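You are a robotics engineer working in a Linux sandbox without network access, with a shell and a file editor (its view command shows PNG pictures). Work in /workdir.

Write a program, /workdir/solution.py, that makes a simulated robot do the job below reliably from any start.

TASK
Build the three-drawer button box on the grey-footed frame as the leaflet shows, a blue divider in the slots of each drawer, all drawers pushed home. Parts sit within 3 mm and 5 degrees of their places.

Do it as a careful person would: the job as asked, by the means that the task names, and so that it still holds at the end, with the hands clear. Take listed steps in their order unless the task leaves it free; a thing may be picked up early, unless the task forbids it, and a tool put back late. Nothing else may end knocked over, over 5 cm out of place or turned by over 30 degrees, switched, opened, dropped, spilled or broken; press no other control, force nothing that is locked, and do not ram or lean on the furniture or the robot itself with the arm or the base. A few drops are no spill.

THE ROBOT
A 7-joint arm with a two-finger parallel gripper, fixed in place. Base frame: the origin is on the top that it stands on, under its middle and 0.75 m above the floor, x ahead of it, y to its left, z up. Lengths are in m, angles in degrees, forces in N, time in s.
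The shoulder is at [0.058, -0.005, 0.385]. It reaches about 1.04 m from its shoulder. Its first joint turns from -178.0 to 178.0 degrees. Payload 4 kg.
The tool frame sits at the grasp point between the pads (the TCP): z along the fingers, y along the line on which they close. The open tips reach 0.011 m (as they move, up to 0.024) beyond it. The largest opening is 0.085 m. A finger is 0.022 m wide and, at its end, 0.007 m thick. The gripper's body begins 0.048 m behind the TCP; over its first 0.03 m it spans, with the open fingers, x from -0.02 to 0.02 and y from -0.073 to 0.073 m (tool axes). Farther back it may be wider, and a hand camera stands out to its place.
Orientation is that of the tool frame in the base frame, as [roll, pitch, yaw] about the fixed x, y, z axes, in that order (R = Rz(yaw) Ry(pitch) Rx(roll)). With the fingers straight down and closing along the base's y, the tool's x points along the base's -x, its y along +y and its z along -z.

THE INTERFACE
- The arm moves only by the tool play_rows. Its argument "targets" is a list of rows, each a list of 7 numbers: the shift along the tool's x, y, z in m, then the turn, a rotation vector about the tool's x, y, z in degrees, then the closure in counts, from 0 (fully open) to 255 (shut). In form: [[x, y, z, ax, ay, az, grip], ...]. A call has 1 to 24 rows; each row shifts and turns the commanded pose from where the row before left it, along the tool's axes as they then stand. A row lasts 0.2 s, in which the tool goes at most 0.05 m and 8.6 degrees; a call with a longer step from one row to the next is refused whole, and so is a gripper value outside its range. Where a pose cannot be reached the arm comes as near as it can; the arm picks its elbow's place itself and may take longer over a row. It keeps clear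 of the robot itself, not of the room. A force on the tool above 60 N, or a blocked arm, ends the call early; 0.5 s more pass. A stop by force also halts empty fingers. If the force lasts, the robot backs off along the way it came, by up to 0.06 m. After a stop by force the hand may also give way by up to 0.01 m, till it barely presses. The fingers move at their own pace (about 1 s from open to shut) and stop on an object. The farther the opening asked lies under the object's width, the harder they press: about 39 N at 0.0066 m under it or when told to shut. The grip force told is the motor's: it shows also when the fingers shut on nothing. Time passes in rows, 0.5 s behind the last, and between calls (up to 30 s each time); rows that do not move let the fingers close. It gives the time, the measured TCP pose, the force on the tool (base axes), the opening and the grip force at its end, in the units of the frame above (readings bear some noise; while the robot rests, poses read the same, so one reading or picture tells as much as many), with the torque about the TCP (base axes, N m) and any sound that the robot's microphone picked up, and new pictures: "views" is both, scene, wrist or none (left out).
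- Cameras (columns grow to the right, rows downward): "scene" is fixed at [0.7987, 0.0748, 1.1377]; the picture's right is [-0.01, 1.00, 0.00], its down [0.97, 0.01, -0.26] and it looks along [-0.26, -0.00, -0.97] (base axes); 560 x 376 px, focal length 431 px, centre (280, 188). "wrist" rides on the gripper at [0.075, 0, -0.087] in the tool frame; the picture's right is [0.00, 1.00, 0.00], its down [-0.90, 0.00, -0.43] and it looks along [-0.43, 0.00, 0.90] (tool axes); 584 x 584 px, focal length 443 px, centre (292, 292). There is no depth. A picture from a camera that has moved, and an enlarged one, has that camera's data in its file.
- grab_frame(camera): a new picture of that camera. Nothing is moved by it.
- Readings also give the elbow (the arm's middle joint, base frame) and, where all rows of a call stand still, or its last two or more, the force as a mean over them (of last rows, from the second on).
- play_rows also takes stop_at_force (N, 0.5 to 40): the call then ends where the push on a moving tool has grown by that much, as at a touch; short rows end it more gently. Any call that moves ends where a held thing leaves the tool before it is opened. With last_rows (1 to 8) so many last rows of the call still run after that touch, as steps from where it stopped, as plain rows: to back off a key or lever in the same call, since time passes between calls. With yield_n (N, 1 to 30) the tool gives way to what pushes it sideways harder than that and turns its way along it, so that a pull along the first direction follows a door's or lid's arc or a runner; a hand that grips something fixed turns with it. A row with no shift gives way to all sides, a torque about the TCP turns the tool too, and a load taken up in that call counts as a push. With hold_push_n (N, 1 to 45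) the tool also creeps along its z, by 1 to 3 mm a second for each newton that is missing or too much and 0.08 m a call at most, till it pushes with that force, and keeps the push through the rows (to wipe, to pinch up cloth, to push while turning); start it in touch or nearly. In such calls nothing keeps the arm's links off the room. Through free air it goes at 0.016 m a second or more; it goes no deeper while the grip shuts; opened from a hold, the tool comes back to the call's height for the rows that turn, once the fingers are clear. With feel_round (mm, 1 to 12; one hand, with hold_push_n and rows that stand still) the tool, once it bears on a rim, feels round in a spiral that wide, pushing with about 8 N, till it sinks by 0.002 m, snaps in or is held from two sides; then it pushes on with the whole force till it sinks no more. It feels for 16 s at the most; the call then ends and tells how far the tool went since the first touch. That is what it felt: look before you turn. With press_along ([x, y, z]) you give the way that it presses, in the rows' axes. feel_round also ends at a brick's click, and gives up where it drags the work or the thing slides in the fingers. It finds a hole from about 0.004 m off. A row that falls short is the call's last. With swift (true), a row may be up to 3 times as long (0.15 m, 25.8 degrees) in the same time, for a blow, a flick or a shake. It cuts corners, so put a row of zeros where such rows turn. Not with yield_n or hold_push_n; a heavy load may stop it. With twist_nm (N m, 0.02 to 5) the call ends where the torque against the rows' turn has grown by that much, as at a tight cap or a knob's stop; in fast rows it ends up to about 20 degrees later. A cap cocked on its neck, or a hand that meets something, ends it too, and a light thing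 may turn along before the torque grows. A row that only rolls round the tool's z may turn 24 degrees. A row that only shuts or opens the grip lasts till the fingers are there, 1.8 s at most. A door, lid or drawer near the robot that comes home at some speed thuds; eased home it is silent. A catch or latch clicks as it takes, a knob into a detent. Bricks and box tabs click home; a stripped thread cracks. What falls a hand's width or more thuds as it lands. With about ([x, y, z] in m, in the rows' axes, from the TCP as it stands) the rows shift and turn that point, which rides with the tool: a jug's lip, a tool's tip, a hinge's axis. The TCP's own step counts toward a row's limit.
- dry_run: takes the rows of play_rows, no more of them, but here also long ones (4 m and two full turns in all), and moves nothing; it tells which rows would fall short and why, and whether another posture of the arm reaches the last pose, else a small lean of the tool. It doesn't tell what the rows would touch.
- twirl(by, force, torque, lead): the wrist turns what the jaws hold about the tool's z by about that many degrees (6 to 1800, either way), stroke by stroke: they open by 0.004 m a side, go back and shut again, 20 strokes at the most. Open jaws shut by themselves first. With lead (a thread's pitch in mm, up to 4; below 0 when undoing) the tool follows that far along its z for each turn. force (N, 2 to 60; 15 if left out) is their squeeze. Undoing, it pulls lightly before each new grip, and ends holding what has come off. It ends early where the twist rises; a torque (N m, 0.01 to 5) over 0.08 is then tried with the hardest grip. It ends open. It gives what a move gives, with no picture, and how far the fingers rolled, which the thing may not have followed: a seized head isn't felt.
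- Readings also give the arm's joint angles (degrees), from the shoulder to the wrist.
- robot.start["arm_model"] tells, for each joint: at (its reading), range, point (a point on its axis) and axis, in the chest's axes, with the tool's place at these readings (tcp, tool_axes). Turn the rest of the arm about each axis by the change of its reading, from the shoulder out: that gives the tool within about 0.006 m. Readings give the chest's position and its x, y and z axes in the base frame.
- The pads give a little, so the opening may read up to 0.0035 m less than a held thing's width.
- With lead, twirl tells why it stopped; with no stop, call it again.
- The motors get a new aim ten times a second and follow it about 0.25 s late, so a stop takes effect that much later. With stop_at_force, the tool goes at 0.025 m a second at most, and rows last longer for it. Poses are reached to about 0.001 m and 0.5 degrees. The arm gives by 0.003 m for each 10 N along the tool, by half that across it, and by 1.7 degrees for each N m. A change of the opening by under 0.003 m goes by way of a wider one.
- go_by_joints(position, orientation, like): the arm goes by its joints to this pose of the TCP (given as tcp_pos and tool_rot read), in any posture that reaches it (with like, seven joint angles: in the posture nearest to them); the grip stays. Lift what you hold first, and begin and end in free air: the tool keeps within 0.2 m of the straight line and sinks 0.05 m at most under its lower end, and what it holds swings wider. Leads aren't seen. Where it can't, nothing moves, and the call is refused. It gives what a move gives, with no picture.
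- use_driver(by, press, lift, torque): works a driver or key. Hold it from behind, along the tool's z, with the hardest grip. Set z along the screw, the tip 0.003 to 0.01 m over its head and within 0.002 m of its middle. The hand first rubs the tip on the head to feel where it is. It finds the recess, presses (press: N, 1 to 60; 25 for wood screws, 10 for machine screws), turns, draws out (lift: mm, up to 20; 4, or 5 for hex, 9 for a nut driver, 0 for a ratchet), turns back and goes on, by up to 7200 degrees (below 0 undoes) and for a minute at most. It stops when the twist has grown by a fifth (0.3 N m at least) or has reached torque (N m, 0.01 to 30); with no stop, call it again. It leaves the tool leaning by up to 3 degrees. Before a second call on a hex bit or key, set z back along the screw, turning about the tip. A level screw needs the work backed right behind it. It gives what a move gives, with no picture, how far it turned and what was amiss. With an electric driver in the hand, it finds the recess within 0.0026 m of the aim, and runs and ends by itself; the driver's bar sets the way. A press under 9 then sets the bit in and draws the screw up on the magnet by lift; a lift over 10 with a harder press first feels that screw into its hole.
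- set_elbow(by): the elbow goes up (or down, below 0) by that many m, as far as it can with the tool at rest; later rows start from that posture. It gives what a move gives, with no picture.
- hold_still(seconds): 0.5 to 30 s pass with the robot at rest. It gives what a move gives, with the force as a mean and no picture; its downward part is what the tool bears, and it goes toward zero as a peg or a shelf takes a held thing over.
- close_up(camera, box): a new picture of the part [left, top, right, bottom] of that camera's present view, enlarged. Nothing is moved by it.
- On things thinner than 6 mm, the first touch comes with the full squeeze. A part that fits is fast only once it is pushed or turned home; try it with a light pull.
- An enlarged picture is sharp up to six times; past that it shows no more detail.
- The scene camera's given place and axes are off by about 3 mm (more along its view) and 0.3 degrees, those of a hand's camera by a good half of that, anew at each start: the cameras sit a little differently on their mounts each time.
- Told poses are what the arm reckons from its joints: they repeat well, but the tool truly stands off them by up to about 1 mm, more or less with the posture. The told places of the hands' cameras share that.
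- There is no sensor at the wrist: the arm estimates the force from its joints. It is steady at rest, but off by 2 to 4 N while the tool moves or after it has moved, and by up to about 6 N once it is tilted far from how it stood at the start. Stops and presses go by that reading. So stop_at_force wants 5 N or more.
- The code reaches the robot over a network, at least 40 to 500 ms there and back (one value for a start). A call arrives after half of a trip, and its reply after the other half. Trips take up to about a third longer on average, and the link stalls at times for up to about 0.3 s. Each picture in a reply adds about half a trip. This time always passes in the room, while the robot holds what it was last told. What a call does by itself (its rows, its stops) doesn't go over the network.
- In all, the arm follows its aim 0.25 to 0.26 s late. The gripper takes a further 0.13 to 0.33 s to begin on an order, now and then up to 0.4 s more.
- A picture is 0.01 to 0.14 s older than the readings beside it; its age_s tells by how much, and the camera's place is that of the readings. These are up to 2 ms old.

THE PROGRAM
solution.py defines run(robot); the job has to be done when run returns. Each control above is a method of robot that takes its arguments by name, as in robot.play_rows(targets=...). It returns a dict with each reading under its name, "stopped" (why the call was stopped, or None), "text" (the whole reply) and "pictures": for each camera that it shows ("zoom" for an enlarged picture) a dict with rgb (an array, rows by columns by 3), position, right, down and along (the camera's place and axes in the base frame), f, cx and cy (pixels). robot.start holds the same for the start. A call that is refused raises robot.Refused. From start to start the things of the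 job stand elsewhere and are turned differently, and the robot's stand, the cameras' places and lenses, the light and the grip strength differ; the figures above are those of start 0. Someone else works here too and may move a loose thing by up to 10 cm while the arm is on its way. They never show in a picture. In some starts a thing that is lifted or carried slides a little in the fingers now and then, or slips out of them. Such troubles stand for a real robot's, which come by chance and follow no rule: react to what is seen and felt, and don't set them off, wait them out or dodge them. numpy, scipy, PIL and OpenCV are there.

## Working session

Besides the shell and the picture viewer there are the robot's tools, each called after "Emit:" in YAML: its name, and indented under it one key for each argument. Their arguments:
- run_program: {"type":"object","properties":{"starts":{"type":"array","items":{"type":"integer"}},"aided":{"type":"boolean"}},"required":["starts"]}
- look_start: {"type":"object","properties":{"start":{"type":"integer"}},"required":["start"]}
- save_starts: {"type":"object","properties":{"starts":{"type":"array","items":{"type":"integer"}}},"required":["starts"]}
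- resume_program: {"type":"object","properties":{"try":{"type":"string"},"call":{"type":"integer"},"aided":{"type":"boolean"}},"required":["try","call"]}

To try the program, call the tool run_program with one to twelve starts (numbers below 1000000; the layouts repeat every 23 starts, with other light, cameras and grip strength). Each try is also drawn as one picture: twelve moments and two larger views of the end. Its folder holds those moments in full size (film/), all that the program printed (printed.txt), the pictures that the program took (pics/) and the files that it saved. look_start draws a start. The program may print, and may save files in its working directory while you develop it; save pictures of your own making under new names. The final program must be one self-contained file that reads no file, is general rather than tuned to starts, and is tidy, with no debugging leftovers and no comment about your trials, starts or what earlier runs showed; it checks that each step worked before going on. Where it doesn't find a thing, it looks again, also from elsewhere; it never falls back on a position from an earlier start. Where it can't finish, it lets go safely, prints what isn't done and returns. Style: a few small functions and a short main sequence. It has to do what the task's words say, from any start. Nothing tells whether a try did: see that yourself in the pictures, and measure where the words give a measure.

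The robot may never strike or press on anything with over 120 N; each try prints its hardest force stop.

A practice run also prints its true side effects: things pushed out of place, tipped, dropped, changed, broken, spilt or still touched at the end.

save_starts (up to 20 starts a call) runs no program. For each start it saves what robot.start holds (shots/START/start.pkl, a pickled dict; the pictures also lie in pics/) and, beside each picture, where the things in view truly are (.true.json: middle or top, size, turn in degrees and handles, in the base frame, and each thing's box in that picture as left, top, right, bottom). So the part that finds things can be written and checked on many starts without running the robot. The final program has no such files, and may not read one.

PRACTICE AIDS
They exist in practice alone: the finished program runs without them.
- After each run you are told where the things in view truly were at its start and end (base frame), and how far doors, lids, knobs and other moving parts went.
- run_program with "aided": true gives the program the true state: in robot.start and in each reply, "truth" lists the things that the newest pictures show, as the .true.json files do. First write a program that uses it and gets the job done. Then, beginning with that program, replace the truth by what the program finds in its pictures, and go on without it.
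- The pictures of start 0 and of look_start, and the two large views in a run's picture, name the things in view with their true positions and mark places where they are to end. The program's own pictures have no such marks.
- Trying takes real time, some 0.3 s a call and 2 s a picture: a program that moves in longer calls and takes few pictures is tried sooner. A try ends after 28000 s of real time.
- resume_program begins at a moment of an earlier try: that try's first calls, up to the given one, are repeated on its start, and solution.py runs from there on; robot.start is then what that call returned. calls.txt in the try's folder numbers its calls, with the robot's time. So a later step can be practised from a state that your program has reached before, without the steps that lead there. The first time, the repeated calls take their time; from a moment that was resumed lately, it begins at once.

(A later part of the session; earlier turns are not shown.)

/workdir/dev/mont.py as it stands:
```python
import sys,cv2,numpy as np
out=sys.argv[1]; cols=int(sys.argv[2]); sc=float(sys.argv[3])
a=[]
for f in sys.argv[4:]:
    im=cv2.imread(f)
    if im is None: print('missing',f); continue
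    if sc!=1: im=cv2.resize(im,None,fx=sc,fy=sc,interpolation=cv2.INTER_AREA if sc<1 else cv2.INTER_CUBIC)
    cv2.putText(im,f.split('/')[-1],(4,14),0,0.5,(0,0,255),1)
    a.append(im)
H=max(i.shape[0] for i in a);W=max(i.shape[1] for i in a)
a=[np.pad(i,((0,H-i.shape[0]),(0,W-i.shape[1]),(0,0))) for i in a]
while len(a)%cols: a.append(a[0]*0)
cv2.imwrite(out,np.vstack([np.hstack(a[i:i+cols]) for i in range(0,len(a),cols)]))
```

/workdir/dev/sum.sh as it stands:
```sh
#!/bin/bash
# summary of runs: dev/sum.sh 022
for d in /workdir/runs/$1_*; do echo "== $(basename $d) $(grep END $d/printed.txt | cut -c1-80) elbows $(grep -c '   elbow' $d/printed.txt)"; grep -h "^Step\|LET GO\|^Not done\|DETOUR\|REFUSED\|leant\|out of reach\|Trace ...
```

Emit:
run_program:
  starts: [44,45,47,51,54,46]

```text
start 44: the program ran to its end; ended at 461 s after 259 calls; force stops 0; side effects: none; picture: runs/042_start44/film.png
truly, at the start (base frame, m): grey-footed drawer frame middle [0.577, 0.236, 0.033], turned 172.0 degrees; white drawer frame middle [0.748, 0.24, 0.029], turned 93.0 degrees; white drawer frame middle [0.564, 0.399, 0.029], turned 169.0 degrees; white top tray middle [0.973, 0.209, 0.013], turned 43.0 degrees; frosted drawer middle [0.342, 0.156, 0.022], turned 100.0 degrees; blue divider middle [0.245, 0.202, 0.025], turned -180.0 degrees; frosted drawer middle [0.384, 0.367, 0.022], turned -103.0 degrees; blue divider middle [0.205, 0.202, 0.025], turned -180.0 degrees; frosted drawer middle [0.186, 0.375, 0.022], turned 135.0 degrees; blue divider middle [0.165, 0.202, 0.025], turned -180.0 degrees; leaflet middle [0.459, -0.078, 0.133], turned 172.0 degrees
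truly, at the end (base frame, m): grey-footed drawer frame middle [0.576, 0.235, 0.033], turned 173.0 degrees; white drawer frame middle [0.576, 0.237, 0.137], turned 173.0 degrees; white drawer frame middle [0.576, 0.237, 0.087], turned 173.0 degrees; white top tray middle [0.576, 0.237, 0.171], turned -7.0 degrees; frosted drawer middle [0.577, 0.247, 0.134], turned 174.0 degrees; blue divider middle [0.577, 0.238, 0.084], turned -6.0 degrees; frosted drawer middle [0.578, 0.247, 0.034], turned 173.0 degrees; blue divider middle [0.577, 0.238, 0.034], turned 173.0 degrees; frosted drawer middle [0.579, 0.247, 0.084], turned 173.0 degrees; blue divider middle [0.576, 0.238, 0.134], turned -6.0 degrees; leaflet middle [0.459, -0.078, 0.133], turned 172.0 degrees
0.00,-0.07 joints [  9.8  52.2  19.9  98.4 -76.   64.2 -36.4] ideal [ -2.1  51.2   0.   97.5   0.   27.5 -94.2]
[ 408.9 c227]    v54 sight divider share 0.98 n 64 d [0.7 1.  0.5] [0.01, -0.01, 0.5] [577.  239.4 113.2] yaw -6.25 tilt 0.01,-0.07
[ 408.9 c227]    v54 refresh drawer share 0.96 n 151 d [0.3 0.6 0.3] [-0.08, 0.04, 0.06] [576.1 238.3 111.6] yaw 173.54 tilt -0.14,-0.03
[ 408.9 c227]    in_place error divider 0.5 [ 0.1 -0.4 -0.1] [-0.  -0.   0.2]
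[ 408.9 c227] attempt 8 tray
[ 408.9 c227] fetch tray [973.9 206.6   0. ] yaw -137.23 tilt -0.00,0.00 at [ 29.9 -58.5  32.7] down [ 0.5  0.5 -0.7] roll 0 w 3 dip 0 cost 7.7 joints [ 21.5  41.7  18.6 104.8 -77.9  57.7 -45.6]
[ 421.2 c233]    v55 sight tray share 0.95 n 317 d [-1.5 -2.6 -0.2] [0.06, -0.04, 0.23] [973.3 209.6  -0.2] yaw -136.99 tilt 0.04,0.06
[ 421.2 c233]    fetch error tray 3.4 [-1.5 -2.6 -0.2] [ 0.1 -0.   0.2]
[ 426.2 c235]    ease 40 left [-0.9  0.2 -1.3] [-0.1  0.3  0. ] F [-0.5, -0.9, -3.3]
[ 428.5 c237]    v56 fetch tray share 0.84 n 141 d [ 0. -0. -0.] [0.2, 0.0, -0.12] [973.9 209.4  -0.3] yaw -136.67 tilt 0.04,-0.06
[ 428.5 c237]    v56 fetch tray share 0.84 n 140 d [ 0.  -0.  -0.1] [0.02, 0.0, 0.02] [973.8 209.4  -0.2] yaw -136.68 tilt 0.04,-0.09
[ 430.1 c238] insert tray pull 0 misses 0 w 2.9 joints [  4.7  85.7  -9.3  32.4 -36.3  31.3  67.1]
[ 435.0 c240]    elbow [9.9, 40.3, -19.4, 112.6, -43.5, -23.8, 42.9]
[ 439.5 c243]    elbow [42.7, 30.6, -13.6, 133.9, -78.2, -45.6, 25.0]
[ 441.5 c245]    v57 in_hand tray share 0.92 n 137 d [-0.1 -0.   0.6] [0.02, 0.03, 0.04] SLID 
[ 441.5 c245]    v57 sight frame share 0.85 n 194 d [-0.6 -0.2  0.2] [-0.09, 0.17, 0.15] [576.9 237.2 107.5] yaw 173.50 tilt -0.24,0.01
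[ 445.9 c248]    v58 in_hand tray share 0.97 n 137 d [-0.  0.  0.] [0.13, -0.0, 0.06]  
[ 451.7 c252]    ease 15 left [-0.5  0.1 -1.2] [ 0.   0.1 -0.2] F [-1.4, -2.3, 0.2]
[ 452.5 c253]    v59 in_hand tray share 0.96 n 137 d [-0.  0.  0.] [-0.03, -0.0, -0.03]  
[ 452.5 c253]    insert error tray 0.6 [-0.2  0.1  0.1] [-0.1 -0.1 -0.2]
[ 452.5 c253] let_go [576.9 237.1 157.5] yaw 173.32 tilt -0.09,-0.08 joints [ 42.6  43.7 -10.  110.1 -84.9 -42.4  40.3] ideal [ 49.8  43.4   0.  109.3   0.   -1.2 -56.7]
[ 458.3 c257]    v60 sight tray share 0.90 n 326 d [ 0.5 -0.3 -0. ] [0.1, -0.13, -0.07] [576.4 237.5 157.5] yaw 173.25 tilt 0.04,0.02
[ 458.3 c257]    in_place error tray 0.7 [ 0.3 -0.2 -0. ] [-0.  -0.1 -0.2]
[ 458.3 c257] recover put_back True w 18.0
[ 461.1 c259] END real 626 done 9

start 45: the program ran to its end; ended at 585 s after 310 calls; force stops 0; side effects: none; picture: runs/042_start45/film.png
truly, at the start (base frame, m): grey-footed drawer frame middle [0.241, 0.261, 0.033], turned -178.0 degrees; white drawer frame middle [0.251, 0.08, 0.029], turned 102.0 degrees; white drawer frame middle [0.431, 0.137, 0.029], turned 175.0 degrees; white top tray middle [0.243, -0.15, 0.013], turned -158.0 degrees; frosted drawer middle [0.339, 0.476, 0.022], turned 68.0 degrees; blue divider middle [0.252, 0.605, 0.025], turned 90.0 degrees; frosted drawer middle [0.419, 0.306, 0.022], turned 80.0 degrees; blue divider middle [0.252, 0.645, 0.025], turned 90.0 degrees; frosted drawer middle [0.443, 0.739, 0.022], turned -49.0 degrees; blue divider middle [0.252, 0.685, 0.025], turned 90.0 degrees; leaflet middle [0.033, 0.576, 0.133], turned 87.0 degrees
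truly, at the end (base frame, m): grey-footed drawer frame middle [0.241, 0.259, 0.033], turned -179.0 degrees; white drawer frame middle [0.242, 0.261, 0.137], turned -179.0 degrees; white drawer frame middle [0.242, 0.261, 0.087], turned -179.0 degrees; white top tray middle [0.242, 0.261, 0.171], turned 1.0 degrees; frosted drawer middle [0.242, 0.271, 0.084], turned -179.0 degrees; frosted drawer middle [0.242, 0.271, 0.034], turned -179.0 degrees; blue divider middle [0.243, 0.263, 0.134], turned 1.0 degrees; frosted drawer middle [0.243, 0.271, 0.134], turned -179.0 degrees; leaflet middle [0.033, 0.576, 0.133], turned 87.0 degrees
.1]
[ 539.2 c283] attempt 8 tray
[ 539.2 c283] fetch tray [ 242.5 -151.9   -2.4] yaw -158.44 tilt -0.08,0.37 at [-3.6 58.5 34. ] down [-0.2 -0.1 -1. ] roll 0 w 3 dip 0 cost 2.8 joints [ 43.9  22.1   1.5 109.9  -0.8  48.6  49.3]
[ 546.5 c286]    v62 sight tray share 0.72 n 288 d [ 0.3 -0.2 -0.1] [-0.06, -0.3, -0.04] [ 242.1 -151.8   -2.4] yaw -158.49 tilt 0.23,0.31
[ 546.5 c286]    v62 free tray share 0.94 surplus 131 mid [ 243.3 -150.4   12.6] up [-0.0, 0.0, 1.0]
[ 546.5 c286]    v62 fallen tray share 0.94 surplus 131 blue 0.00 mid [ 243.2 -150.4   12.6] low -0.5 up [-0.0, 0.0, 1.0]
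[ 546.5 c286]    fetch error tray 3.0 [-1.3 -1.1  1.9] [-0.4 -0.  -0.1]
[ 551.1 c288]    ease 30 left [ 0.4 -0.2  0.2] [ 0.1  0.  -0. ] F [0.6, -1.4, -1.5]
[ 553.4 c290]    v63 fetch tray share 0.85 n 129 d [-0.   0.2 -0. ] [0.13, 0.0, 0.11] [ 243.3 -150.1   -0.3] yaw -158.72 tilt -0.03,0.00
[ 553.4 c290]    v63 fetch tray share 0.93 n 165 d [-0.3 -0.1  0.3] [-0.31, -0.11, 0.08] [ 242.9 -150.3   -0.8] yaw -158.72 tilt 0.08,0.32
[ 555.0 c291] insert tray pull 0 misses 0 w 3.0 joints [-18.3  49.1  18.  128.9  -5.7  12.8  58.6]
[ 565.4 c296]    v64 in_hand tray share 0.91 n 163 d [ 1.4 -0.   5.7] [-0.08, -0.19, 0.06] SLID 
[ 565.4 c296]    v64 sight frame share 0.92 n 186 d [-0.1 -0.1 -0. ] [-0.01, 0.17, -0.07] [242.9 261.4 107.9] yaw -178.88 tilt 0.01,0.09
[ 569.6 c299]    v65 in_hand tray share 0.90 n 163 d [-0.  -0.1 -0. ] [-0.07, -0.0, -0.03]  
[ 569.6 c299]    v65 refresh frame share 0.83 n 84 d [ 0.4 -0.1  0. ] [-0.02, 0.03, 0.12] [242.6 261.5 107.9] yaw -178.75 tilt -0.02,0.07
[ 575.5 c303]    ease 15 left [ 0.3 -0.3 -0.3] [-0.2  0.3 -0.1] F [-0.2, -0.2, 0.3]
[ 576.3 c304]    v66 in_hand tray share 0.89 n 161 d [-0.   0.1 -0. ] [0.15, -0.0, -0.01]  
[ 576.3 c304]    insert error tray 1.0 [-0.3  0.1 -0.4] [-0.3 -0.2 -0.2]
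[ 576.3 c304] let_go [242.2 261.7 157.5] yaw 1.09 tilt 0.18,-0.36 joints [ 62.6  25.7 -13.4 124.2  39.1  33.1  73.3] ideal [ 73.   25.3   0.  123.7   0.   26.9 108.3]
[ 581.9 c308]    v67 sight tray share 0.76 n 258 d [-0.1  0.5  0.3] [0.3, 0.14, 0.2] [242.1 262.2 157.8] yaw 1.29 tilt 0.03,-0.06
[ 581.9 c308]    v67 free tray share 0.78 surplus 81 mid [242.1 262.1 170.8] up [-0.0, 0.0, 1.0]
[ 581.9 c308]    v67 fallen tray share 0.78 surplus 81 blue 0.00 mid [242.1 262.1 170.8] low 157.4 up [-0.0, 0.0, 1.0]
[ 581.9 c308]    in_place error tray 0.7 [-0.4  0.6 -0.1] [ 0.1  0.  -0. ]
[ 581.9 c308] recover put_back True w 18.1
[ 584.9 c310] END real 744 done 9

start 47: the program ran to its end; ended at 495 s after 270 calls; force stops 0; side effects: none; picture: runs/042_start47/film.png
truly, at the start (base frame, m): grey-footed drawer frame middle [0.436, 0.053, 0.033], turned 73.0 degrees; white drawer frame middle [0.24, 0.14, 0.029], turned -22.0 degrees; white drawer frame middle [0.398, -0.147, 0.029], turned 79.0 degrees; white top tray middle [0.208, -0.122, 0.013], turned 109.0 degrees; frosted drawer middle [0.607, 0.013, 0.022], turned 175.0 degrees; blue divider middle [0.705, 0.048, 0.025], turned 0.0 degrees; frosted drawer middle [0.632, -0.165, 0.022], turned 81.0 degrees; blue divider middle [0.745, 0.048, 0.025], turned 0.0 degrees; frosted drawer middle [0.909, -0.061, 0.022], turned 72.0 degrees; blue divider middle [0.785, 0.048, 0.025], turned 0.0 degrees
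truly, at the end (base frame, m): grey-footed drawer frame middle [0.435, 0.054, 0.033], turned 72.0 degrees; white drawer frame middle [0.437, 0.053, 0.137], turned 72.0 degrees; white drawer frame middle [0.437, 0.053, 0.087], turned 72.0 degrees; white top tray middle [0.437, 0.053, 0.171], turned 72.0 degrees; frosted drawer middle [0.447, 0.05, 0.034], turned 72.0 degrees; blue divider middle [0.438, 0.052, 0.034], turned -108.0 degrees; frosted drawer middle [0.447, 0.05, 0.084], turned 73.0 degrees; blue divider middle [0.438, 0.053, 0.084], turned -107.0 degrees; frosted drawer middle [0.446, 0.05, 0.134], turned 72.0 degrees; blue divider middle [0.437, 0.053, 0.134], turned 72.0 degrees; leaflet middle [0.595, 0.314, 0.133], turned 6.0 degrees
ilt -0.28,0.33
[ 453.9 c244]    v56 refresh drawer share 0.83 n 363 d [ 0.  -0.  -0.1] [0.05, 0.0, 0.07] [437.7  52.2 111.1] yaw 72.29 tilt 0.06,0.12
[ 453.9 c244]    in_place error divider 0.4 [-0.1 -0.3 -0.1] [-0.   0.1 -0.2]
[ 453.9 c244] attempt 8 tray
[ 453.9 c244] fetch tray [ 203.3 -123.9   -3.9] yaw -71.58 tilt -0.23,-0.80 at [ 3.6 58.5 34. ] down [-0.1  0.2 -1. ] roll 0 w 3 dip 0 cost 3.7 joints [ -2.3  22.4  -3.3 117.    1.2  41.1 -19.4]
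[ 460.4 c247]    v57 sight tray share 0.72 n 278 d [-2.4  5.2  0.8] [0.32, 0.37, 0.54] [ 207.5 -119.9   -3.1] yaw -71.05 tilt -0.61,-0.48
[ 460.4 c247]    v57 free tray share 0.93 surplus 125 mid [ 207.2 -122.3   12.4] up [-0.0, -0.0, 1.0]
[ 460.4 c247]    v57 fallen tray share 0.94 surplus 126 blue 0.00 mid [ 207.2 -122.3   12.3] low -1.0 up [-0.0, -0.0, 1.0]
[ 460.4 c247]    fetch error tray 6.1 [-0.3  4.1  3.3] [ 0.7 -0.1  0.3]
[ 465.4 c249]    ease 42 left [-0.2  0.2 -0.9] [-0.2  0.1  0.2] F [0.3, -0.8, 0.1]
[ 467.4 c251]    v58 fetch tray share 0.81 n 123 d [-0.  -0.1 -0. ] [-0.24, 0.0, 0.2] [ 207.3 -122.1   -0.5] yaw -71.25 tilt -0.19,-0.19
[ 467.4 c251]    v58 fetch tray share 0.94 n 127 d [-0.4  0.1  0.2] [0.26, -0.16, -0.05] [ 207.3 -121.5   -0.8] yaw -71.27 tilt -0.35,0.08
[ 469.0 c252] insert tray pull 0 misses 0 w 2.9 joints [-41.8  48.3  -3.8 135.1 -29.6  10.9  -2.4]
[ 476.0 c256]    v59 in_hand tray share 0.96 n 127 d [-0.   0.1  0. ] [0.49, -0.0, -0.07]  
[ 476.0 c256]    v59 sight frame share 0.91 n 180 d [ 0.4  0.2 -0.3] [0.02, 0.03, 0.01] [436.6  53.2 107. ] yaw 72.27 tilt 0.06,0.03
[ 480.1 c259]    v60 in_hand tray share 0.90 n 127 d [-0. -0. -0.] [0.01, 0.0, -0.02]  
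[ 480.1 c259]    v60 refresh frame share 0.82 n 84 d [ 0.1 -0.4 -0. ] [-0.02, -0.02, -0.02] [437.1  53.2 106.9] yaw 72.26 tilt 0.08,0.00
[ 485.9 c263]    ease 14 left [-0.7  0.1 -1. ] [-0.1 -0.   0.1] F [0.5, 0.5, 2.4]
[ 486.8 c264]    v61 in_hand tray share 0.99 n 111 d [-0.2  0.   0.5] [-0.08, -0.24, 0.05] SLID 
[ 486.8 c264]    insert error tray 1.2 [-0.6  0.7 -0.5] [0.  0.2 0. ]
[ 486.8 c264] let_go [437.5  53.4 156.5] yaw -107.71 tilt -0.29,0.02 joints [ -0.4  31.9   8.7 111.3 -31.7  39.2 -74.7] ideal [  -5.7   32.1    0.   110.7    0.    34.4 -101.8]
[ 492.2 c268]    v62 sight tray share 0.92 n 311 d [0.9 0.2 0.9] [0.05, -0.25, 0.01] [437.3  52.6 157.3] yaw -107.70 tilt -0.04,0.07
[ 492.2 c268]    in_place error tray 1.0 [0.3 0.8 0.3] [ 0. -0.  0.]
[ 492.2 c268] recover put_back True w 17.9
[ 495.1 c270] END real 618 done 9

start 51: the program ran to its end; ended at 688 s after 317 calls; force stops 0; side effects: none; picture: runs/042_start51/film.png
truly, at the start (base frame, m): grey-footed drawer frame middle [0.36, 0.121, 0.033], turned 37.0 degrees; white drawer frame middle [0.221, -0.052, 0.029], turned 43.0 degrees; white drawer frame middle [0.373, -0.113, 0.029], turned 137.0 degrees; white top tray middle [0.266, -0.25, 0.013], turned 126.0 degrees; frosted drawer middle [0.512, 0.248, 0.022], turned -98.0 degrees; blue divider middle [0.606, 0.32, 0.025], turned 45.0 degrees; frosted drawer middle [0.548, -0.028, 0.022], turned -33.0 degrees; blue divider middle [0.634, 0.349, 0.025], turned 45.0 degrees; frosted drawer middle [0.814, 0.335, 0.022], turned 135.0 degrees; blue divider middle [0.662, 0.377, 0.025], turned 45.0 degrees
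truly, at the end (base frame, m): grey-footed drawer frame middle [0.357, 0.124, 0.033], turned 36.0 degrees; white drawer frame middle [0.358, 0.123, 0.137], turned 36.0 degrees; white drawer frame middle [0.358, 0.123, 0.087], turned 36.0 degrees; white top tray middle [0.358, 0.122, 0.171], turned -144.0 degrees; frosted drawer middle [0.364, 0.114, 0.084], turned 36.0 degrees; blue divider middle [0.359, 0.122, 0.084], turned 36.0 degrees; frosted drawer middle [0.365, 0.114, 0.034], turned 36.0 degrees; blue divider middle [0.359, 0.122, 0.134], turned 36.0 degrees; frosted drawer middle [0.365, 0.115, 0.134], turned 36.0 degrees; leaflet middle [0.311, 0.396, 0.133], turned 36.0 degrees
 35.90 tilt -0.33,-0.35
[ 637.3 c291]    v85 refresh drawer share 0.79 n 246 d [-0.1  0.7  0.2] [0.0, 0.02, -0.12] [358.5 122.5 111.5] yaw 35.66 tilt -0.21,-0.01
[ 637.3 c291]    in_place error divider 0.9 [-0.7  0.4 -0. ] [0.  0.1 0. ]
[ 637.3 c291] attempt 8 tray
[ 637.3 c291] fetch tray [ 260.7 -253.8   -2.9] yaw 124.97 tilt -0.05,0.34 at [ 0.  58.5 32. ] down [-0. -0. -1.] roll 0 w 3 dip 0 cost 1.8 joints [ 41.9  26.4  23.6 104.5 -13.4  52.5 -66.6]
[ 647.0 c295]    v86 sight tray share 0.77 n 298 d [ 1.1 -4.7 -1.1] [0.01, 0.06, 0.29] [ 263.9 -250.3   -4.1] yaw 125.26 tilt -0.11,0.34
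[ 647.0 c295]    v86 free tray share 0.94 surplus 141 mid [ 264.9 -249.9   12.2] up [0.0, -0.0, 1.0]
[ 647.0 c295]    v86 fallen tray share 0.96 surplus 145 blue 0.00 mid [ 264.9 -249.9   12.2] low -1.0 up [0.0, -0.0, 1.0]
[ 647.0 c295]    fetch error tray 6.5 [ 0.9 -5.7  2.2] [-0.4 -0.2  0.2]
[ 652.7 c297]    ease 42 left [-0.2 -0.7  0.3] [-0.1  0.2  0.3] F [-0.2, 2.2, 1.2]
[ 655.3 c299]    v87 fetch tray share 0.97 n 141 d [-0.   0.1 -0. ] [1.06, -0.0, -0.07] [ 265.8 -249.3    0.6] yaw 125.56 tilt 0.02,-1.16
[ 655.3 c299]    v87 fetch tray share 0.97 n 142 d [-0.2 -0.   0.2] [-0.14, -0.15, 0.07] [ 265.6 -249.2    0.2] yaw 125.50 tilt 0.16,-1.02
[ 657.2 c300] insert tray pull 0 misses 0 w 2.8 joints [-59.5  46.5   2.4 129.9 -25.9   4.2  32.5]
[ 664.9 c303]    v88 in_hand tray share 0.99 n 142 d [ 0. -0.  0.] [-0.09, -0.0, 0.02]  
[ 664.9 c303]    v88 sight frame share 0.89 n 140 d [-0.2 -0.4 -0.1] [-0.03, -0.07, -0.03] [357.9 121.9 107.1] yaw 35.78 tilt -0.15,-0.05
[ 669.8 c306]    v89 in_hand tray share 1.00 n 142 d [ 0. -0.  0.] [-0.02, -0.0, 0.01]  
[ 669.8 c306]    v89 refresh frame share 0.82 n 62 d [ 0.3  0.3 -0. ] [-0.01, 0.01, -0.02] [357.9 122.3 107. ] yaw 35.76 tilt -0.16,-0.06
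[ 676.7 c310]    ease 14 left [ 0.2 -0.2 -1.4] [-0.3 -0.1 -0. ] F [0.9, 2.2, 2.9]
[ 677.7 c311]    v90 in_hand tray share 1.00 n 142 d [ 0.   0.2 -0. ] [0.13, 0.0, 0.03]  
[ 677.7 c311]    insert error tray 1.3 [-0.1 -0.3  0.8] [-0.4  0.1 -0. ]
[ 677.7 c311] let_go [357.8 122.3 157.8] yaw -144.25 tilt 0.06,-0.34 joints [  8.1  24.9  -6.3 123.9   6.3  31.2  16.5] ideal [ 13.9  24.9   0.  123.5   0.   31.4  21.9]
[ 684.4 c315]    v91 sight tray share 0.89 n 314 d [ 0.5  0.4 -0.4] [-0.04, -0.03, 0.04] [357.6 121.7 157.4] yaw -144.21 tilt 0.10,-0.38
[ 684.4 c315]    in_place error tray 0.6 [0.5 0.1 0.3] [-0.  0.  0.]
[ 684.4 c315] recover put_back True w 18.0
[ 687.8 c317] END real 844 done 9

start 54: the program ran to its end; ended at 618 s after 304 calls; force stops 0; side effects: none; picture: runs/042_start54/film.png
truly, at the start (base frame, m): grey-footed drawer frame middle [0.537, 0.243, 0.033], turned -172.0 degrees; white drawer frame middle [0.767, 0.118, 0.029], turned 156.0 degrees; white drawer frame middle [0.569, 0.411, 0.029], turned -81.0 degrees; white top tray middle [0.794, 0.375, 0.013], turned -138.0 degrees; frosted drawer middle [0.37, 0.176, 0.022], turned 90.0 degrees; blue divider middle [0.245, 0.202, 0.025], turned -180.0 degrees; frosted drawer middle [0.35, 0.372, 0.022], turned -68.0 degrees; blue divider middle [0.205, 0.202, 0.025], turned -180.0 degrees; frosted drawer middle [0.096, 0.368, 0.022], turned -75.0 degrees; blue divider middle [0.165, 0.202, 0.025], turned -180.0 degrees
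truly, at the end (base frame, m): grey-footed drawer frame middle [0.537, 0.241, 0.033], turned -172.0 degrees; white drawer frame middle [0.537, 0.243, 0.087], turned -172.0 degrees; white drawer frame middle [0.537, 0.243, 0.137], turned -172.0 degrees; white top tray middle [0.537, 0.243, 0.171], turned -172.0 degrees; frosted drawer middle [0.536, 0.253, 0.134], turned -172.0 degrees; frosted drawer middle [0.536, 0.253, 0.034], turned -172.0 degrees; blue divider middle [0.537, 0.244, 0.134], turned 9.0 degrees; frosted drawer middle [0.536, 0.253, 0.084], turned -172.0 degrees; blue divider middle [0.538, 0.245, 0.084], turned -171.0 degrees; leaflet middle [0.414, -0.067, 0.133], turned -168.0 degrees
235. ]
[ 559.8 c272]    insert error divider 0.9 [-0.6 -0.5  0. ] [ 0.1 -0.   0.1]
[ 559.8 c272] let_go [537.3 243.5 114.8] yaw 8.59 tilt -0.06,0.15 joints [  32.4   46.1    9.6   86.4   -9.5   48.2 -100.8] ideal [  27.3   46.5    0.    85.2    0.    48.4 -108.7]
[ 566.9 c276]    v67 sight divider share 1.00 n 166 d [-0.4 -0.2 -0. ] [0.04, 0.27, 0.04] [536.9 243.3 114.8] yaw 8.63 tilt -0.33,0.19
[ 566.9 c276]    v67 refresh drawer share 0.95 n 225 d [0.5 0.  0.2] [-0.04, -0.07, 0.18] [537.3 243.9 111.9] yaw -171.36 tilt 0.16,-0.05
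[ 566.9 c276]    in_place error divider 0.8 [-0.4 -0.6 -0.1] [0.  0.1 0. ]
[ 566.9 c276] attempt 8 tray
[ 566.9 c276] fetch tray [793.7 375.5  -0.2] yaw 42.57 tilt 0.02,-0.04 at [-7.  58.5 34.3] down [ 0.4  0.3 -0.9] roll 0 w 3 dip 0 cost 3.7 joints [  32.    53.5   11.4   49.6   -9.5   77.6 -104.5]
[ 577.9 c281]    v68 sight tray share 0.95 n 322 d [-0.2 -1.  -0.1] [-0.09, 0.06, -0.12] [794.2 374.6  -0.3] yaw 42.45 tilt -0.04,-0.13
[ 577.9 c281]    fetch error tray 1.2 [-0.2 -1.  -0.1] [-0.1  0.1 -0.1]
[ 582.9 c283]    ease 41 left [ 0.2  0.  -0.8] [-0.1  0.2  0.2] F [0.0, 0.9, 0.4]
[ 585.5 c285]    v69 fetch tray share 0.77 n 151 d [-0.   0.1 -0. ] [0.12, -0.0, -0.06] [794.2 374.9  -0.8] yaw 42.81 tilt -0.04,-0.10
[ 585.5 c285]    v69 fetch tray share 1.00 n 150 d [ 0.7 -0.   0.1] [-0.02, -0.17, 0.03] [794.6 375.3  -0.6] yaw 42.78 tilt -0.21,-0.10
[ 587.3 c286] insert tray pull 0 misses 0 w 2.7 joints [ 21.6  74.1 -17.3  53.5  15.8  25.2   7.9]
[ 595.6 c290]    v70 in_hand tray share 1.00 n 150 d [-0.   0.1 -0. ] [0.31, -0.0, 0.06]  
[ 595.6 c290]    v70 sight frame share 0.92 n 177 d [ 0.1  0.7 -0.5] [0.04, 0.17, 0.0] [537.1 242.8 107.2] yaw -171.53 tilt -0.08,0.18
[ 600.6 c293]    v71 in_hand tray share 0.97 n 150 d [-0. -0. -0.] [0.04, -0.0, -0.0]  
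[ 607.1 c297]    ease 14 left [-0.  -0.7 -1.6] [ 0.  -0.1 -0. ] F [-1.0, 0.0, 3.0]
[ 608.1 c298]    v72 in_hand tray share 0.90 n 150 d [-0.  0. -0.] [-0.02, -0.0, 0.0]  
[ 608.1 c298]    insert error tray 0.9 [0.1 0.6 0.5] [-0. -0. -0.]
[ 608.1 c298] let_go [537.1 243.5 157.7] yaw 8.44 tilt 0.09,-0.22 joints [ 60.8  37.8  26.6 112.3   7.8   7.8 -41.9] ideal [ 42.8  36.4   0.  110.6   0.    7.7 -34.6]
[ 614.6 c302]    v73 sight tray share 0.88 n 311 d [-0.   0.  -0.3] [0.03, 0.28, -0.01] [537.  243.6 157.5] yaw 8.43 tilt -0.19,-0.19
[ 614.6 c302]    in_place error tray 0.7 [0.1 0.6 0.2] [ 0.   0.1 -0. ]
[ 614.6 c302] recover put_back True w 17.9
[ 617.8 c304] END real 779 done 9

start 46: the program ran to its end; ended at 537 s after 258 calls; force stops 0; side effects: none; picture: runs/042_start46/film.png
truly, at the start (base frame, m): grey-footed drawer frame middle [0.453, 0.131, 0.033], turned -33.0 degrees; white drawer frame middle [0.282, 0.015, 0.029], turned 152.0 degrees; white drawer frame middle [0.251, -0.193, 0.029], turned 133.0 degrees; white top tray middle [0.077, -0.293, 0.013], turned -152.0 degrees; frosted drawer middle [0.649, 0.378, 0.022], turned -132.0 degrees; blue divider middle [0.535, 0.25, 0.025], turned 45.0 degrees; frosted drawer middle [0.565, -0.033, 0.022], turned -59.0 degrees; blue divider middle [0.564, 0.278, 0.025], turned 45.0 degrees; frosted drawer middle [0.709, 0.15, 0.022], turned 7.0 degrees; blue divider middle [0.592, 0.306, 0.025], turned 45.0 degrees; leaflet middle [0.29, 0.372, 0.133], turned 57.0 degrees
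truly, at the end (base frame, m): grey-footed drawer frame middle [0.454, 0.134, 0.033], turned -33.0 degrees; white drawer frame middle [0.454, 0.132, 0.137], turned -33.0 degrees; white drawer frame middle [0.454, 0.132, 0.087], turned -33.0 degrees; white top tray middle [0.453, 0.133, 0.171], turned 147.0 degrees; frosted drawer middle [0.448, 0.124, 0.134], turned -33.0 degrees; blue divider middle [0.452, 0.132, 0.084], turned 147.0 degrees; frosted drawer middle [0.447, 0.124, 0.084], turned -33.0 degrees; blue divider middle [0.454, 0.131, 0.034], turned 147.0 degrees; frosted drawer middle [0.448, 0.123, 0.034], turned -33.0 degrees; blue divider middle [0.453, 0.132, 0.134], turned -33.0 degrees; leaflet middle [0.29, 0.372, 0.133], turned 57.0 degrees
542.5 192. ]
[ 474.3 c225]    insert error divider 1.1 [-0.6  0.2 -0.6] [ 0.1 -0.4  0.1]
[ 474.3 c225] let_go [453.5 131.9 114. ] yaw -32.81 tilt 0.15,0.10 joints [ 21.1  35.5   4.4 111.4  -5.4  33.6  44.1] ideal [ 18.8  35.8   0.  110.7   0.   33.7  38.3]
[ 481.9 c229]    v54 sight divider share 1.00 n 115 d [-0.4  0.1 -0.3] [0.01, 0.01, -0.0] [453.3 132.2 113.7] yaw -32.81 tilt 0.14,0.11
[ 481.9 c229]    v54 refresh drawer share 0.95 n 213 d [-0.7 -0.2  0.1] [-0.03, 0.02, 0.11] [453.2 131.7 111.7] yaw -32.85 tilt -0.25,-0.05
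[ 481.9 c229]    in_place error divider 0.8 [-0.   0.8 -0. ] [ 0.  -0.   0.1]
[ 481.9 c229] attempt 8 tray
[ 481.9 c229] fetch tray [  71.6 -288.4    0. ] yaw 27.90 tilt 0.00,0.00 at [  0.  -58.5  32. ] down [ 0. -0. -1.] roll 0 w 3 dip 0 cost 1.6 joints [ 8.9 29.2  6.4 97.8 -4.3 53.7 56.4]
[ 491.4 c233]    v55 sight tray share 0.92 n 308 d [ 2.6 -7.3 -0.4] [-0.05, -0.08, 0.23] [  77.3 -293.6   -0.4] yaw 28.13 tilt 0.08,-0.05
[ 491.4 c233]    fetch error tray 8.1 [ 2.6 -7.3 -0.4] [-0.  -0.1  0.2]
[ 496.6 c235]    ease 41 left [0.4 0.2 0.7] [ 0.3 -0.1  0.1] F [-0.1, 0.1, 1.7]
[ 499.3 c237]    v56 fetch tray share 0.88 n 136 d [0.  0.1 0. ] [-0.92, 0.0, -0.12] [  77.4 -294.3   -1.2] yaw 28.31 tilt 0.08,-1.12
[ 499.3 c237]    v56 fetch tray share 0.98 n 130 d [ 0.7 -0.  -0. ] [-0.04, 0.1, -0.05] [  78.  -294.    -1.2] yaw 28.36 tilt 0.18,-1.17
[ 501.2 c238] insert tray pull 0 misses 0 w 2.7 joints [-83.4  46.7  -0.2 126.   -1.4   6.9 112.8]
[ 513.5 c244]    v57 in_hand tray share 0.90 n 129 d [-0.  -0.1  0. ] [0.17, -0.0, 0.04]  
[ 513.5 c244]    v57 sight frame share 0.83 n 139 d [ 0.4 -0.   0.4] [0.08, -0.03, -0.06] [454.  132.4 108. ] yaw -32.88 tilt -0.22,0.12
[ 518.4 c247]    v58 in_hand tray share 0.88 n 129 d [-0.  0.  0.] [0.39, -0.0, 0.05]  
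[ 525.5 c251]    ease 15 left [ 0.8 -0.5 -0.9] [ 0.  -0.3 -0.1] F [1.4, -0.2, 4.9]
[ 526.6 c252]    v59 in_hand tray share 0.82 n 129 d [-0. -0.  0.] [0.13, -0.0, 0.0]  
[ 526.6 c252]    insert error tray 1.1 [-0.7  0.   0. ] [ 0.1 -0.3 -0.1]
[ 526.6 c252] let_go [453.5 132.7 158. ] yaw -33.03 tilt 0.09,0.22 joints [ 14.1  27.2   1.9 118.7  -2.   33.7 -43.8] ideal [ 13.6  27.5   0.  118.1   0.   34.  -46.7]
[ 533.5 c256]    v60 sight tray share 0.91 n 288 d [ 0.  -0.  -0.5] [-0.23, 0.11, 0.08] [453.5 132.6 157.5] yaw -32.94 tilt -0.02,-0.01
[ 533.5 c256]    in_place error tray 1.0 [-0.8  0.  -0.4] [-0.  -0.  -0.1]
[ 533.5 c256] recover put_back True w 18.0
[ 537.0 c258] END real 653 done 9
```

```bash
cd /workdir; dev/sum.sh 042; grep -h "No .* can be" runs/042_*/printed.txt; sed -n 1,75p runs/042_start51/printed.txt | cut -c1-210
```

```text
== 042_start44 [ 461.1 c259] END real 626 done 9 elbows 9
== 042_start45 [ 584.9 c310] END real 744 done 9 elbows 4
Step 2: the divider has moved in the fingers
Step 5: stopped in row 2: the held thing left the tool
[ 421.6 c229] fetch divider [247.1 406.7   3. ] yaw -49.29 tilt -57.30,-0.04 at [-20.3   0.   19. ] down [ 0. -0. -1.] roll 0 w 38 dip 0 cost 12.0 DETOUR to [253.3 612.5  23.6] yaw -175.43 tilt -57.30,-0.10
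[ 464.2 c246] fetch divider [253.3 612.5  23.6] yaw -175.43 tilt -57.30,-0.10 at [ 0.  0. 53.] down [ 0.   0.7 -0.7] roll 0 w 3 dip 16 cost 10.2 DETOUR to [236. 444.   0.] yaw 0.00 tilt 0.00,0.00
== 042_start46 [ 537.0 c258] END real 653 done 9 elbows 6
== 042_start47 [ 495.1 c270] END real 618 done 9 elbows 6
[   1.4 c2] REFUSED go_by_joints it found no way there; nothing moved
[ 312.9 c174] fetch drawer [900.  -60.3  -0.4] yaw 71.78 tilt -0.09,-0.15 at [-53.5   7.   46.3] down [ 0.5 -0.2 -0.9] roll 0 w 3 dip 0 cost 6.8 DETOUR to [ 515. -116.    0.] yaw 90.00 tilt 0.00,0.00
== 042_start51 [ 687.8 c317] END real 844 done 9 elbows 9
[  33.4 c15] REFUSED go_by_joints it found no way there; nothing moved
[ 350.1 c158] REFUSED go_by_joints it found no way there; nothing moved
[ 476.6 c220] fetch drawer [808.2 327.5  -0.9] yaw 134.24 tilt -0.20,-0.04 at [53.5  7.  46.3] down [ 0.4  0.3 -0.9] roll 0 w 3 dip 0 cost 6.6 DETOUR to [483. 236.   0.] yaw 90.00 tilt 0.00,0.00
== 042_start54 [ 617.8 c304] END real 779 done 9 elbows 2
Step 1: stopped in row 1: the held thing left the tool
Step 5: stopped in row 7: the held thing left the tool
[ 453.3 c224] fetch divider [218.1 198.9  20.3] yaw -162.43 tilt -57.30,0.02 at [-22.3  -3.6  19. ] down [ 0.  -0.3 -1. ] roll 0 w 38 dip 0 cost 12.1 DETOUR to [201.  215.3  21.5] yaw -174.17 tilt -57.29,0.42
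[ 490.4 c239] fetch divider [201.  215.3  21.5] yaw -174.17 tilt -57.29,0.42 at [ 0.  0. 53.] down [-0.  -0.7 -0.7] roll 0 w 3 dip 16 cost 10.8 DETOUR to [364. 364.   0.] yaw 135.00 tilt 0.00,0.00
No divider can be taken as things lie
[   0.0 c0] attempt 0 drawer
[   0.0 c0] survey {'drawer': 3, 'divider': 3, 'frame': 2, 'tray': 1, 0: 1}
[   0.0 c0] park (0, 25)
[  10.8 c3]    v1 find_leaflet leaflet share 0.97 n 270 d [-1.1  3.8  0.7] [0.77, -0.31, 1.3] [356.6 320.1  -1.3] yaw 36.28 tilt -0.38,-27.97
[  10.8 c4]    v2 identify tray share 0.96 surplus 199 blue 0.00 n 407 [ 255.2 -248.    -2.3] yaw 125.71 tilt 0.31,0.20
[  10.8 c5]    v3 identify drawer share 0.90 surplus 194 blue 0.00 n 454 [542.1 -18.6  -3.4] yaw -32.70 tilt -0.38,-0.17
[  10.8 c6]    v4 identify drawer share 0.88 surplus 191 blue 0.00 n 460 [796.8 330.4  -3.3] yaw 134.80 tilt 0.27,0.14
[  10.8 c7]    v5 identify drawer share 0.93 surplus 202 blue 0.00 n 444 [510.3 248.5  -2.4] yaw -97.70 tilt -0.27,-0.41
[  10.8 c8]    v6 identify 0 share 0.88 surplus 202 blue 0.00 n 524 [349.5 121.5   4.5] yaw 36.87 tilt -0.38,0.39
[  10.8 c8]    v6 identify 0 share 0.87 surplus 198 blue 0.00 n 524 [349.5 121.4   4.5] yaw 36.87 tilt -0.38,0.39
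[  10.8 c9]    v7 identify frame share 0.88 surplus 177 blue 0.00 n 445 [ 362.2 -111.7   -2.9] yaw 137.09 tilt 0.47,0.18
[  10.8 c9]    v7 identify frame share 0.88 surplus 177 blue 0.00 n 445 [ 362.2 -111.7   -2.9] yaw 137.10 tilt 0.47,0.18
[  10.8 c10]    v8 identify frame share 0.87 surplus 159 blue 0.00 n 428 [210.1 -50.5  -1.8] yaw 42.77 tilt -0.01,0.44
[  10.8 c10]    v8 identify frame share 0.86 surplus 157 blue 0.00 n 428 [209.9 -50.5  -2. ] yaw 42.78 tilt -0.06,0.44
[  10.8 c11]    v9 identify divider share 0.30 surplus -60 blue 0.00 n 217 [-84.8 232.8   6. ] yaw 87.00 tilt 0.01,-0.00
[  31.0 c13]    v11 identify divider share 0.05 surplus -78 blue 0.00 n 217 [578.6 232.8   6. ] yaw 170.04 tilt 0.00,-0.00
[  31.0 c13] park (-50, 35)
[  33.4 c15] REFUSED go_by_joints it found no way there; nothing moved
[  38.2 c17]    v12 find_leaflet leaflet share 0.97 n 270 d [-1.1  3.9  0.7] [0.77, -0.31, 1.3] [356.6 320.1  -1.3] yaw 36.28 tilt -0.37,-27.97
[  38.2 c18]    v13 identify divider share 0.36 surplus -53 blue 0.00 n 217 [-100.5  233.     6. ] yaw 86.30 tilt 0.02,-0.00
[  40.8 c19] park (50, 35)
[  47.6 c22]    v15 find_leaflet leaflet share 0.97 n 258 d [-1.   4.2  0.5] [0.76, -0.32, 1.25] [356.5 320.3  -1.7] yaw 36.24 tilt -0.34,-27.98
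[  47.6 c23]    v16 identify divider share 0.22 surplus -48 blue 0.00 n 189 [-152.6  238.9    6. ] yaw 75.91 tilt -0.04,0.00
[  50.2 c25]    v18 identify divider share 0.96 surplus 87 blue 0.74 n 217 [604.2 319.    4.7] yaw -135.43 tilt -0.00,-0.06
[  50.2 c25]    v18 identify divider share 0.72 surplus 60 blue 0.76 n 218 [660.8 375.1   4.8] yaw 44.53 tilt 0.04,0.04
[  50.2 c25]    v18 identify divider share 0.49 surplus -17 blue 0.48 n 146 [661.1 375.7   6. ] yaw 44.14 tilt 0.00,-0.00
[  50.2 c26]    v19 identify divider share 0.40 surplus -10 blue 0.00 n 35 [334.3 181.2   6. ] yaw -52.44 tilt 0.00,-0.00
[  50.2 c27]    v20 identify divider share 0.31 surplus -62 blue 0.00 n 218 [351.8 668.8   6. ] yaw -47.63 tilt -0.02,0.01
[  50.2 c27] park (0, 55)
[  59.7 c30]    v21 find_leaflet leaflet share 0.97 n 270 d [-1.1  3.8  0.7] [0.77, -0.3, 1.31] [356.6 320.1  -1.3] yaw 36.28 tilt -0.38,-27.97
[  59.7 c31]    v22 identify divider share 0.35 surplus -53 blue 0.00 n 217 [-92.6 233.6   6. ] yaw 86.27 tilt 0.00,0.00
[  62.3 c33]    v24 identify divider share 0.97 surplus 37 blue 0.58 n 94 [608.5 321.2   6. ] yaw 44.36 tilt -0.01,-0.02
[  62.3 c33] fetch drawer [542.1 -18.6   0. ] yaw -32.70 tilt -0.00,0.00 at [-37.  -56.5  44. ] down [-0. -0. -1.] roll 0 w 3 dip 0 cost 2.5 joints [ -1.  -25.    3.6 141.2   0.8   8.8   0.9]
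[  72.6 c35]    elbow [-14.9, 49.4, -18.2, 98.0, 23.6, 36.3, -49.3]
[  75.3 c37]    v25 sight drawer share 0.90 n 459 d [ 9.5  3.2 -1.2] [-0.1, 0.17, -0.48] [551.8 -21.   -1.2] yaw -33.18 tilt -0.17,-0.10
[  75.3 c37]    v25 refresh frame share 0.86 n 70 d [-7.5 -5.1 -0.3] [0.05, -0.05, -0.57] [ 371.1 -113.1   -0.3] yaw 136.52 tilt 0.05,0.05
[  75.3 c37]    fetch error drawer 10.9 [ 9.5  3.2 -1.2] [-0.1  0.2 -0.5]
[  82.2 c40]    ease 30 left [ 0.1  0.3 -0.2] [ 0.1  0.1 -0.1] F [-0.7, 1.1, 2.1]
[  85.0 c42]    v26 fetch drawer share 0.85 n 141 d [0.  0.1 0. ] [0.24, -0.0, -0.05] [551.4 -20.9  -1.2] yaw -32.75 tilt -0.17,0.04
[  85.0 c42]    v26 fetch drawer share 0.78 n 142 d [ 0.6 -0.1 -0.3] [-0.16, 0.06, 0.12] [552.  -21.4  -1.1] yaw -32.87 tilt -0.11,-0.11
[  87.0 c43] insert drawer pull 30 misses 0 w 2.8 joints [-15.9  49.8 -13.8 108.7  25.8  25.  -49.6]
[  92.8 c45]    elbow [11.6, 33.2, -19.3, 125.0, 23.0, 29.5, -12.3]
[  95.2 c47]    v27 in_hand drawer share 0.98 n 137 d [-0. -0.  0.] [-0.19, -0.0, -0.01]  
[  95.2 c47]    v27 sight base share 0.97 n 199 d [ 6.8 -9.3 -1. ] [-0.12, 0.19, -0.65] [360.5 118.    7. ] yaw 36.22 tilt -0.19,-0.12
[ 100.6 c50]    v28 in_hand drawer share 0.99 n 137 d [-0. -0.  0.] [-0.1, -0.0, -0.08]  
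[ 116.2 c55]    ease 65 left [ 0.1 -0.1 -0.6] [ 0.2  0.  -0. ] F [-1.1, 0.9, 2.3]
[ 117.2 c56]    v29 in_hand drawer share 1.00 n 137 d [-0.  0.  0.] [0.27, -0.0, 0.14]  
[ 117.2 c56]    insert error drawer 1.1 [ 0.1  0.9 -0.3] [ 0.1  0.  -0.1]
[ 117.2 c56] let_go [360.7 118.   10.7] yaw 36.08 tilt -0.21,-0.04 joints [  8.4  45.7  -1.3 132.7  31.7   2.2  -4.8] ideal [ 10.6  45.8   0.  132.2   0.    2.3  25.6]
[ 124.1 c60]    v30 sight drawer share 0.88 n 309 d [-0.5  0.2  0.3] [-0.14, -0.02, 0.04] [360.2 117.9  11. ] yaw 36.13 tilt -0.19,-0.19
[ 124.1 c60]    v30 refresh frame share 0.92 n 74 d [ 2.7 -6.9 -1.9] [-0.09, 0.18, -0.39] [216.6 -53.8  -1.9] yaw 42.38 tilt -0.18,-0.09
[ 124.1 c60]    v30 refresh base share 0.95 n 296 d [ 0.3  1.2 -0.1] [0.01, 0.03, -0.13] [360.1 119.2   6.9] yaw 36.10 tilt -0.22,-0.12
[ 124.1 c60]    in_place error drawer 0.7 [-0.6 -0.1 -0. ] [-0.  0. -0.]
[ 124.1 c60] attempt 1 divider
[ 124.1 c60] fetch divider [660.8 375.1   6. ] yaw 44.53 tilt 0.00,0.00 at [ 0.   3.6 43. ] down [ 0.2 -0.2 -1. ] roll 0 w 3 dip 0 cost 4.9 joints [ 10.9  36.3 -13.  127.5  24.6  18.9  -8.8]
[ 135.0 c62]    elbow [24.9, 52.2, -13.8, 86.3, 24.5, 49.6, 41.2]
[ 140.1 c65]    v31 sight divider share 0.99 n 172 d [ 2.  -0.8 -1. ] [-0.1, -0.0, 0.15] [662.9 375.9   5. ] yaw 44.68 tilt -0.00,-0.10
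[ 140.1 c65]    v31 refresh rack share 0.80 n 202 d [13.4 -0.4 -1. ] [0.17, -0.06, 0.38] [634.4 347.5  -1. ] yaw 44.74 tilt 0.06,0.17
[ 140.1 c65]    v31 refresh drawer share 0.86 n 154 d [ 1.5 10.7 -1.7] [0.07, -0.24, -0.35] [520.7 245.6  -1.7] yaw -98.06 tilt 0.24,0.07
[ 140.1 c65]    fetch error divider 2.5 [ 2.  -0.8 -1. ] [-0.1 -0.   0.2]
[ 145.4 c67]    ease 42 left [-0.4  0.8 -0.3] [0.3 0.1 0.4] F [-0.5, 1.3, 1.2]
[ 149.0 c69] insert divider pull 0 misses 0 w 2.8 joints [ 33.5  76.6 -18.8  37.7  36.2  68.6  83.1]
[ 162.7 c75]    v32 in_hand divider share 0.98 n 142 d [ 0.  -0.1  0. ] [-0.02, 0.0, 0.04]  [141.5 484.5 215. ]
[ 162.7 c75]    v32 sight base share 0.95 n 157 d [0.7 1.1 0.7] [0.31, 0.13, -0.03] [360.  120.5   7.6] yaw 36.06 tilt -0.35,0.19
[ 162.7 c75]    v32 refresh drawer share 0.98 n 237 d [-0.7 -0.3 -0.3] [0.03, -0.01, 0.14] [360.3 119.   11.4] yaw 36.20 tilt -0.34,0.22
[ 167.8 c78]    v33 in_hand divider share 0.93 n 140 d [ 0.9  0.  -1. ] [0.13, 0.51, -0.01] SLID [140.5 484.5 215. ]
[ 167.8 c78]    v33 refresh drawer share 0.84 n 283 d [-0.5  0.3 -0.2] [-0.02, 0.01, -0.01] [359.7 118.9  11.2] yaw 36.19 tilt -0.34,0.20
[ 179.7 c83]    ease 47 left [-1.  -0.3 -2. ] [-0.3 -0.2  0.1] F [-1.0, 0.9, 8.7]
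[ 180.7 c84]    v34 in_hand divider share 0.98 n 104 d [0. 0. 0.] [-0.08, 0.0, 0.04]  [215.5 484.5 224. ]
[ 180.7 c84]    insert error divider 1.7 [-1.2 -0.2  1. ] [ 0.2  0.2 -0. ]
[ 180.7 c84] let_go [360.6 119.8  15.1] yaw -143.84 tilt 0.09,0.00 joints [  3.6  48.3  -6.3 124.1 -30.6  17.7 -31.8] ideal [  9.1  47.9   0.  123.8   0.   15.6 -62.9]
[ 188.2 c88]    v35 sight divider share 0.96 n 115 d [-0.1 -0.8 -1.5] [-0.0, -0.06, 0.08] [360.2 120.6  13.7] yaw -143.76 tilt 0.15,0.00
[ 188.2 c88]    v35 refresh drawer share 0.93 n 161 d [0.6 0.5 0. ] [0.01, -0.06, 0.06] [359.9 119.7  11.2] yaw 36.24 tilt -0.28,0.21
[ 188.2 c88]    in_place error divider 0.7 [-0.6 -0.2 -0.1] [0.  0.1 0.1]
[ 188.2 c88] attempt 2 frame
```

```bash
cd /workdir; d=runs/042_start51; python3 dev/mont.py /tmp/m139.png 3 0.7 $d/v001.jpg $d/v010.jpg $d/v014.jpg $d/v017.jpg $d/v018.jpg $d/v024.jpg; grep -n "survey\|park\|identify div\|No div\|attempt\|fetch div" $d/printed.txt | sed -n 20,70p | cut -c1-190
```

```text
75:[ 188.2 c88] attempt 2 frame
94:[ 239.3 c115] attempt 3 drawer
117:[ 302.5 c145] attempt 4 divider
118:No divider can be taken as things lie
119:[ 302.5 c145] attempt 4 divider
120:[ 302.5 c145] survey {'divider': 2}
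121:[ 332.1 c149]    v49 identify divider share 0.35 surplus -49 blue 0.00 n 172 [308.2 254.9   5.9] yaw 126.22 tilt -0.00,0.00
124:[ 335.9 c150] park (0, 25)
126:[ 340.8 c154]    v52 identify divider share 0.28 surplus -63 blue 0.00 n 217 [-88.2 233.6   6. ] yaw 87.01 tilt 0.02,-0.00
129:[ 344.6 c156]    v54 identify divider share 0.67 surplus 21 blue 0.71 n 99 [607.6 320.4   5.4] yaw 44.62 tilt 0.15,0.14
132:[ 344.6 c156]    v54 identify divider share 0.79 surplus -3 blue 0.52 n 63 [609.4 322.    6. ] yaw 43.23 tilt -0.00,-0.01
135:[ 344.6 c156] park (-50, 35)
138:[ 354.9 c161]    v56 identify divider share 0.35 surplus -51 blue 0.00 n 217 [-106.5  233.6    6. ] yaw -94.40 tilt 0.01,-0.00
141:[ 358.9 c162] park (50, 35)
143:[ 365.8 c166]    v59 identify divider share 0.37 surplus -47 blue 0.00 n 217 [-99.3 233.5   6. ] yaw -94.44 tilt -0.02,0.01
146:[ 369.7 c168]    v61 identify divider share 0.81 surplus 72 blue 0.73 n 218 [632.6 345.8   4.4] yaw 44.48 tilt 0.06,0.02
149:[ 369.7 c168] fetch divider [607.6 320.4   6. ] yaw 44.62 tilt 0.00,0.00 at [ 0.  0. 41.] down [ 0.  0. -1.] roll 0 w 3 dip 0 cost 2.4 joints [ 46.2 -17.4   0.6 122.7  -0.7  39.8   1.2]
167:[ 424.0 c193] attempt 5 frame
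186:[ 476.6 c220] attempt 6 drawer
197:[ 522.6 c236] attempt 6 drawer
217:[ 584.9 c265] attempt 7 divider
218:[ 584.9 c265] fetch divider [632.6 345.8   6. ] yaw 44.48 tilt 0.00,0.00 at [ 0.  0. 41.] down [-0. -0. -1.] roll 0 w 3 dip 0 cost 2.4 joints [ 20.7  19.7  -0.2 123.2  -0.3  37.   15.2]
235:[ 637.3 c291] attempt 8 tray
```

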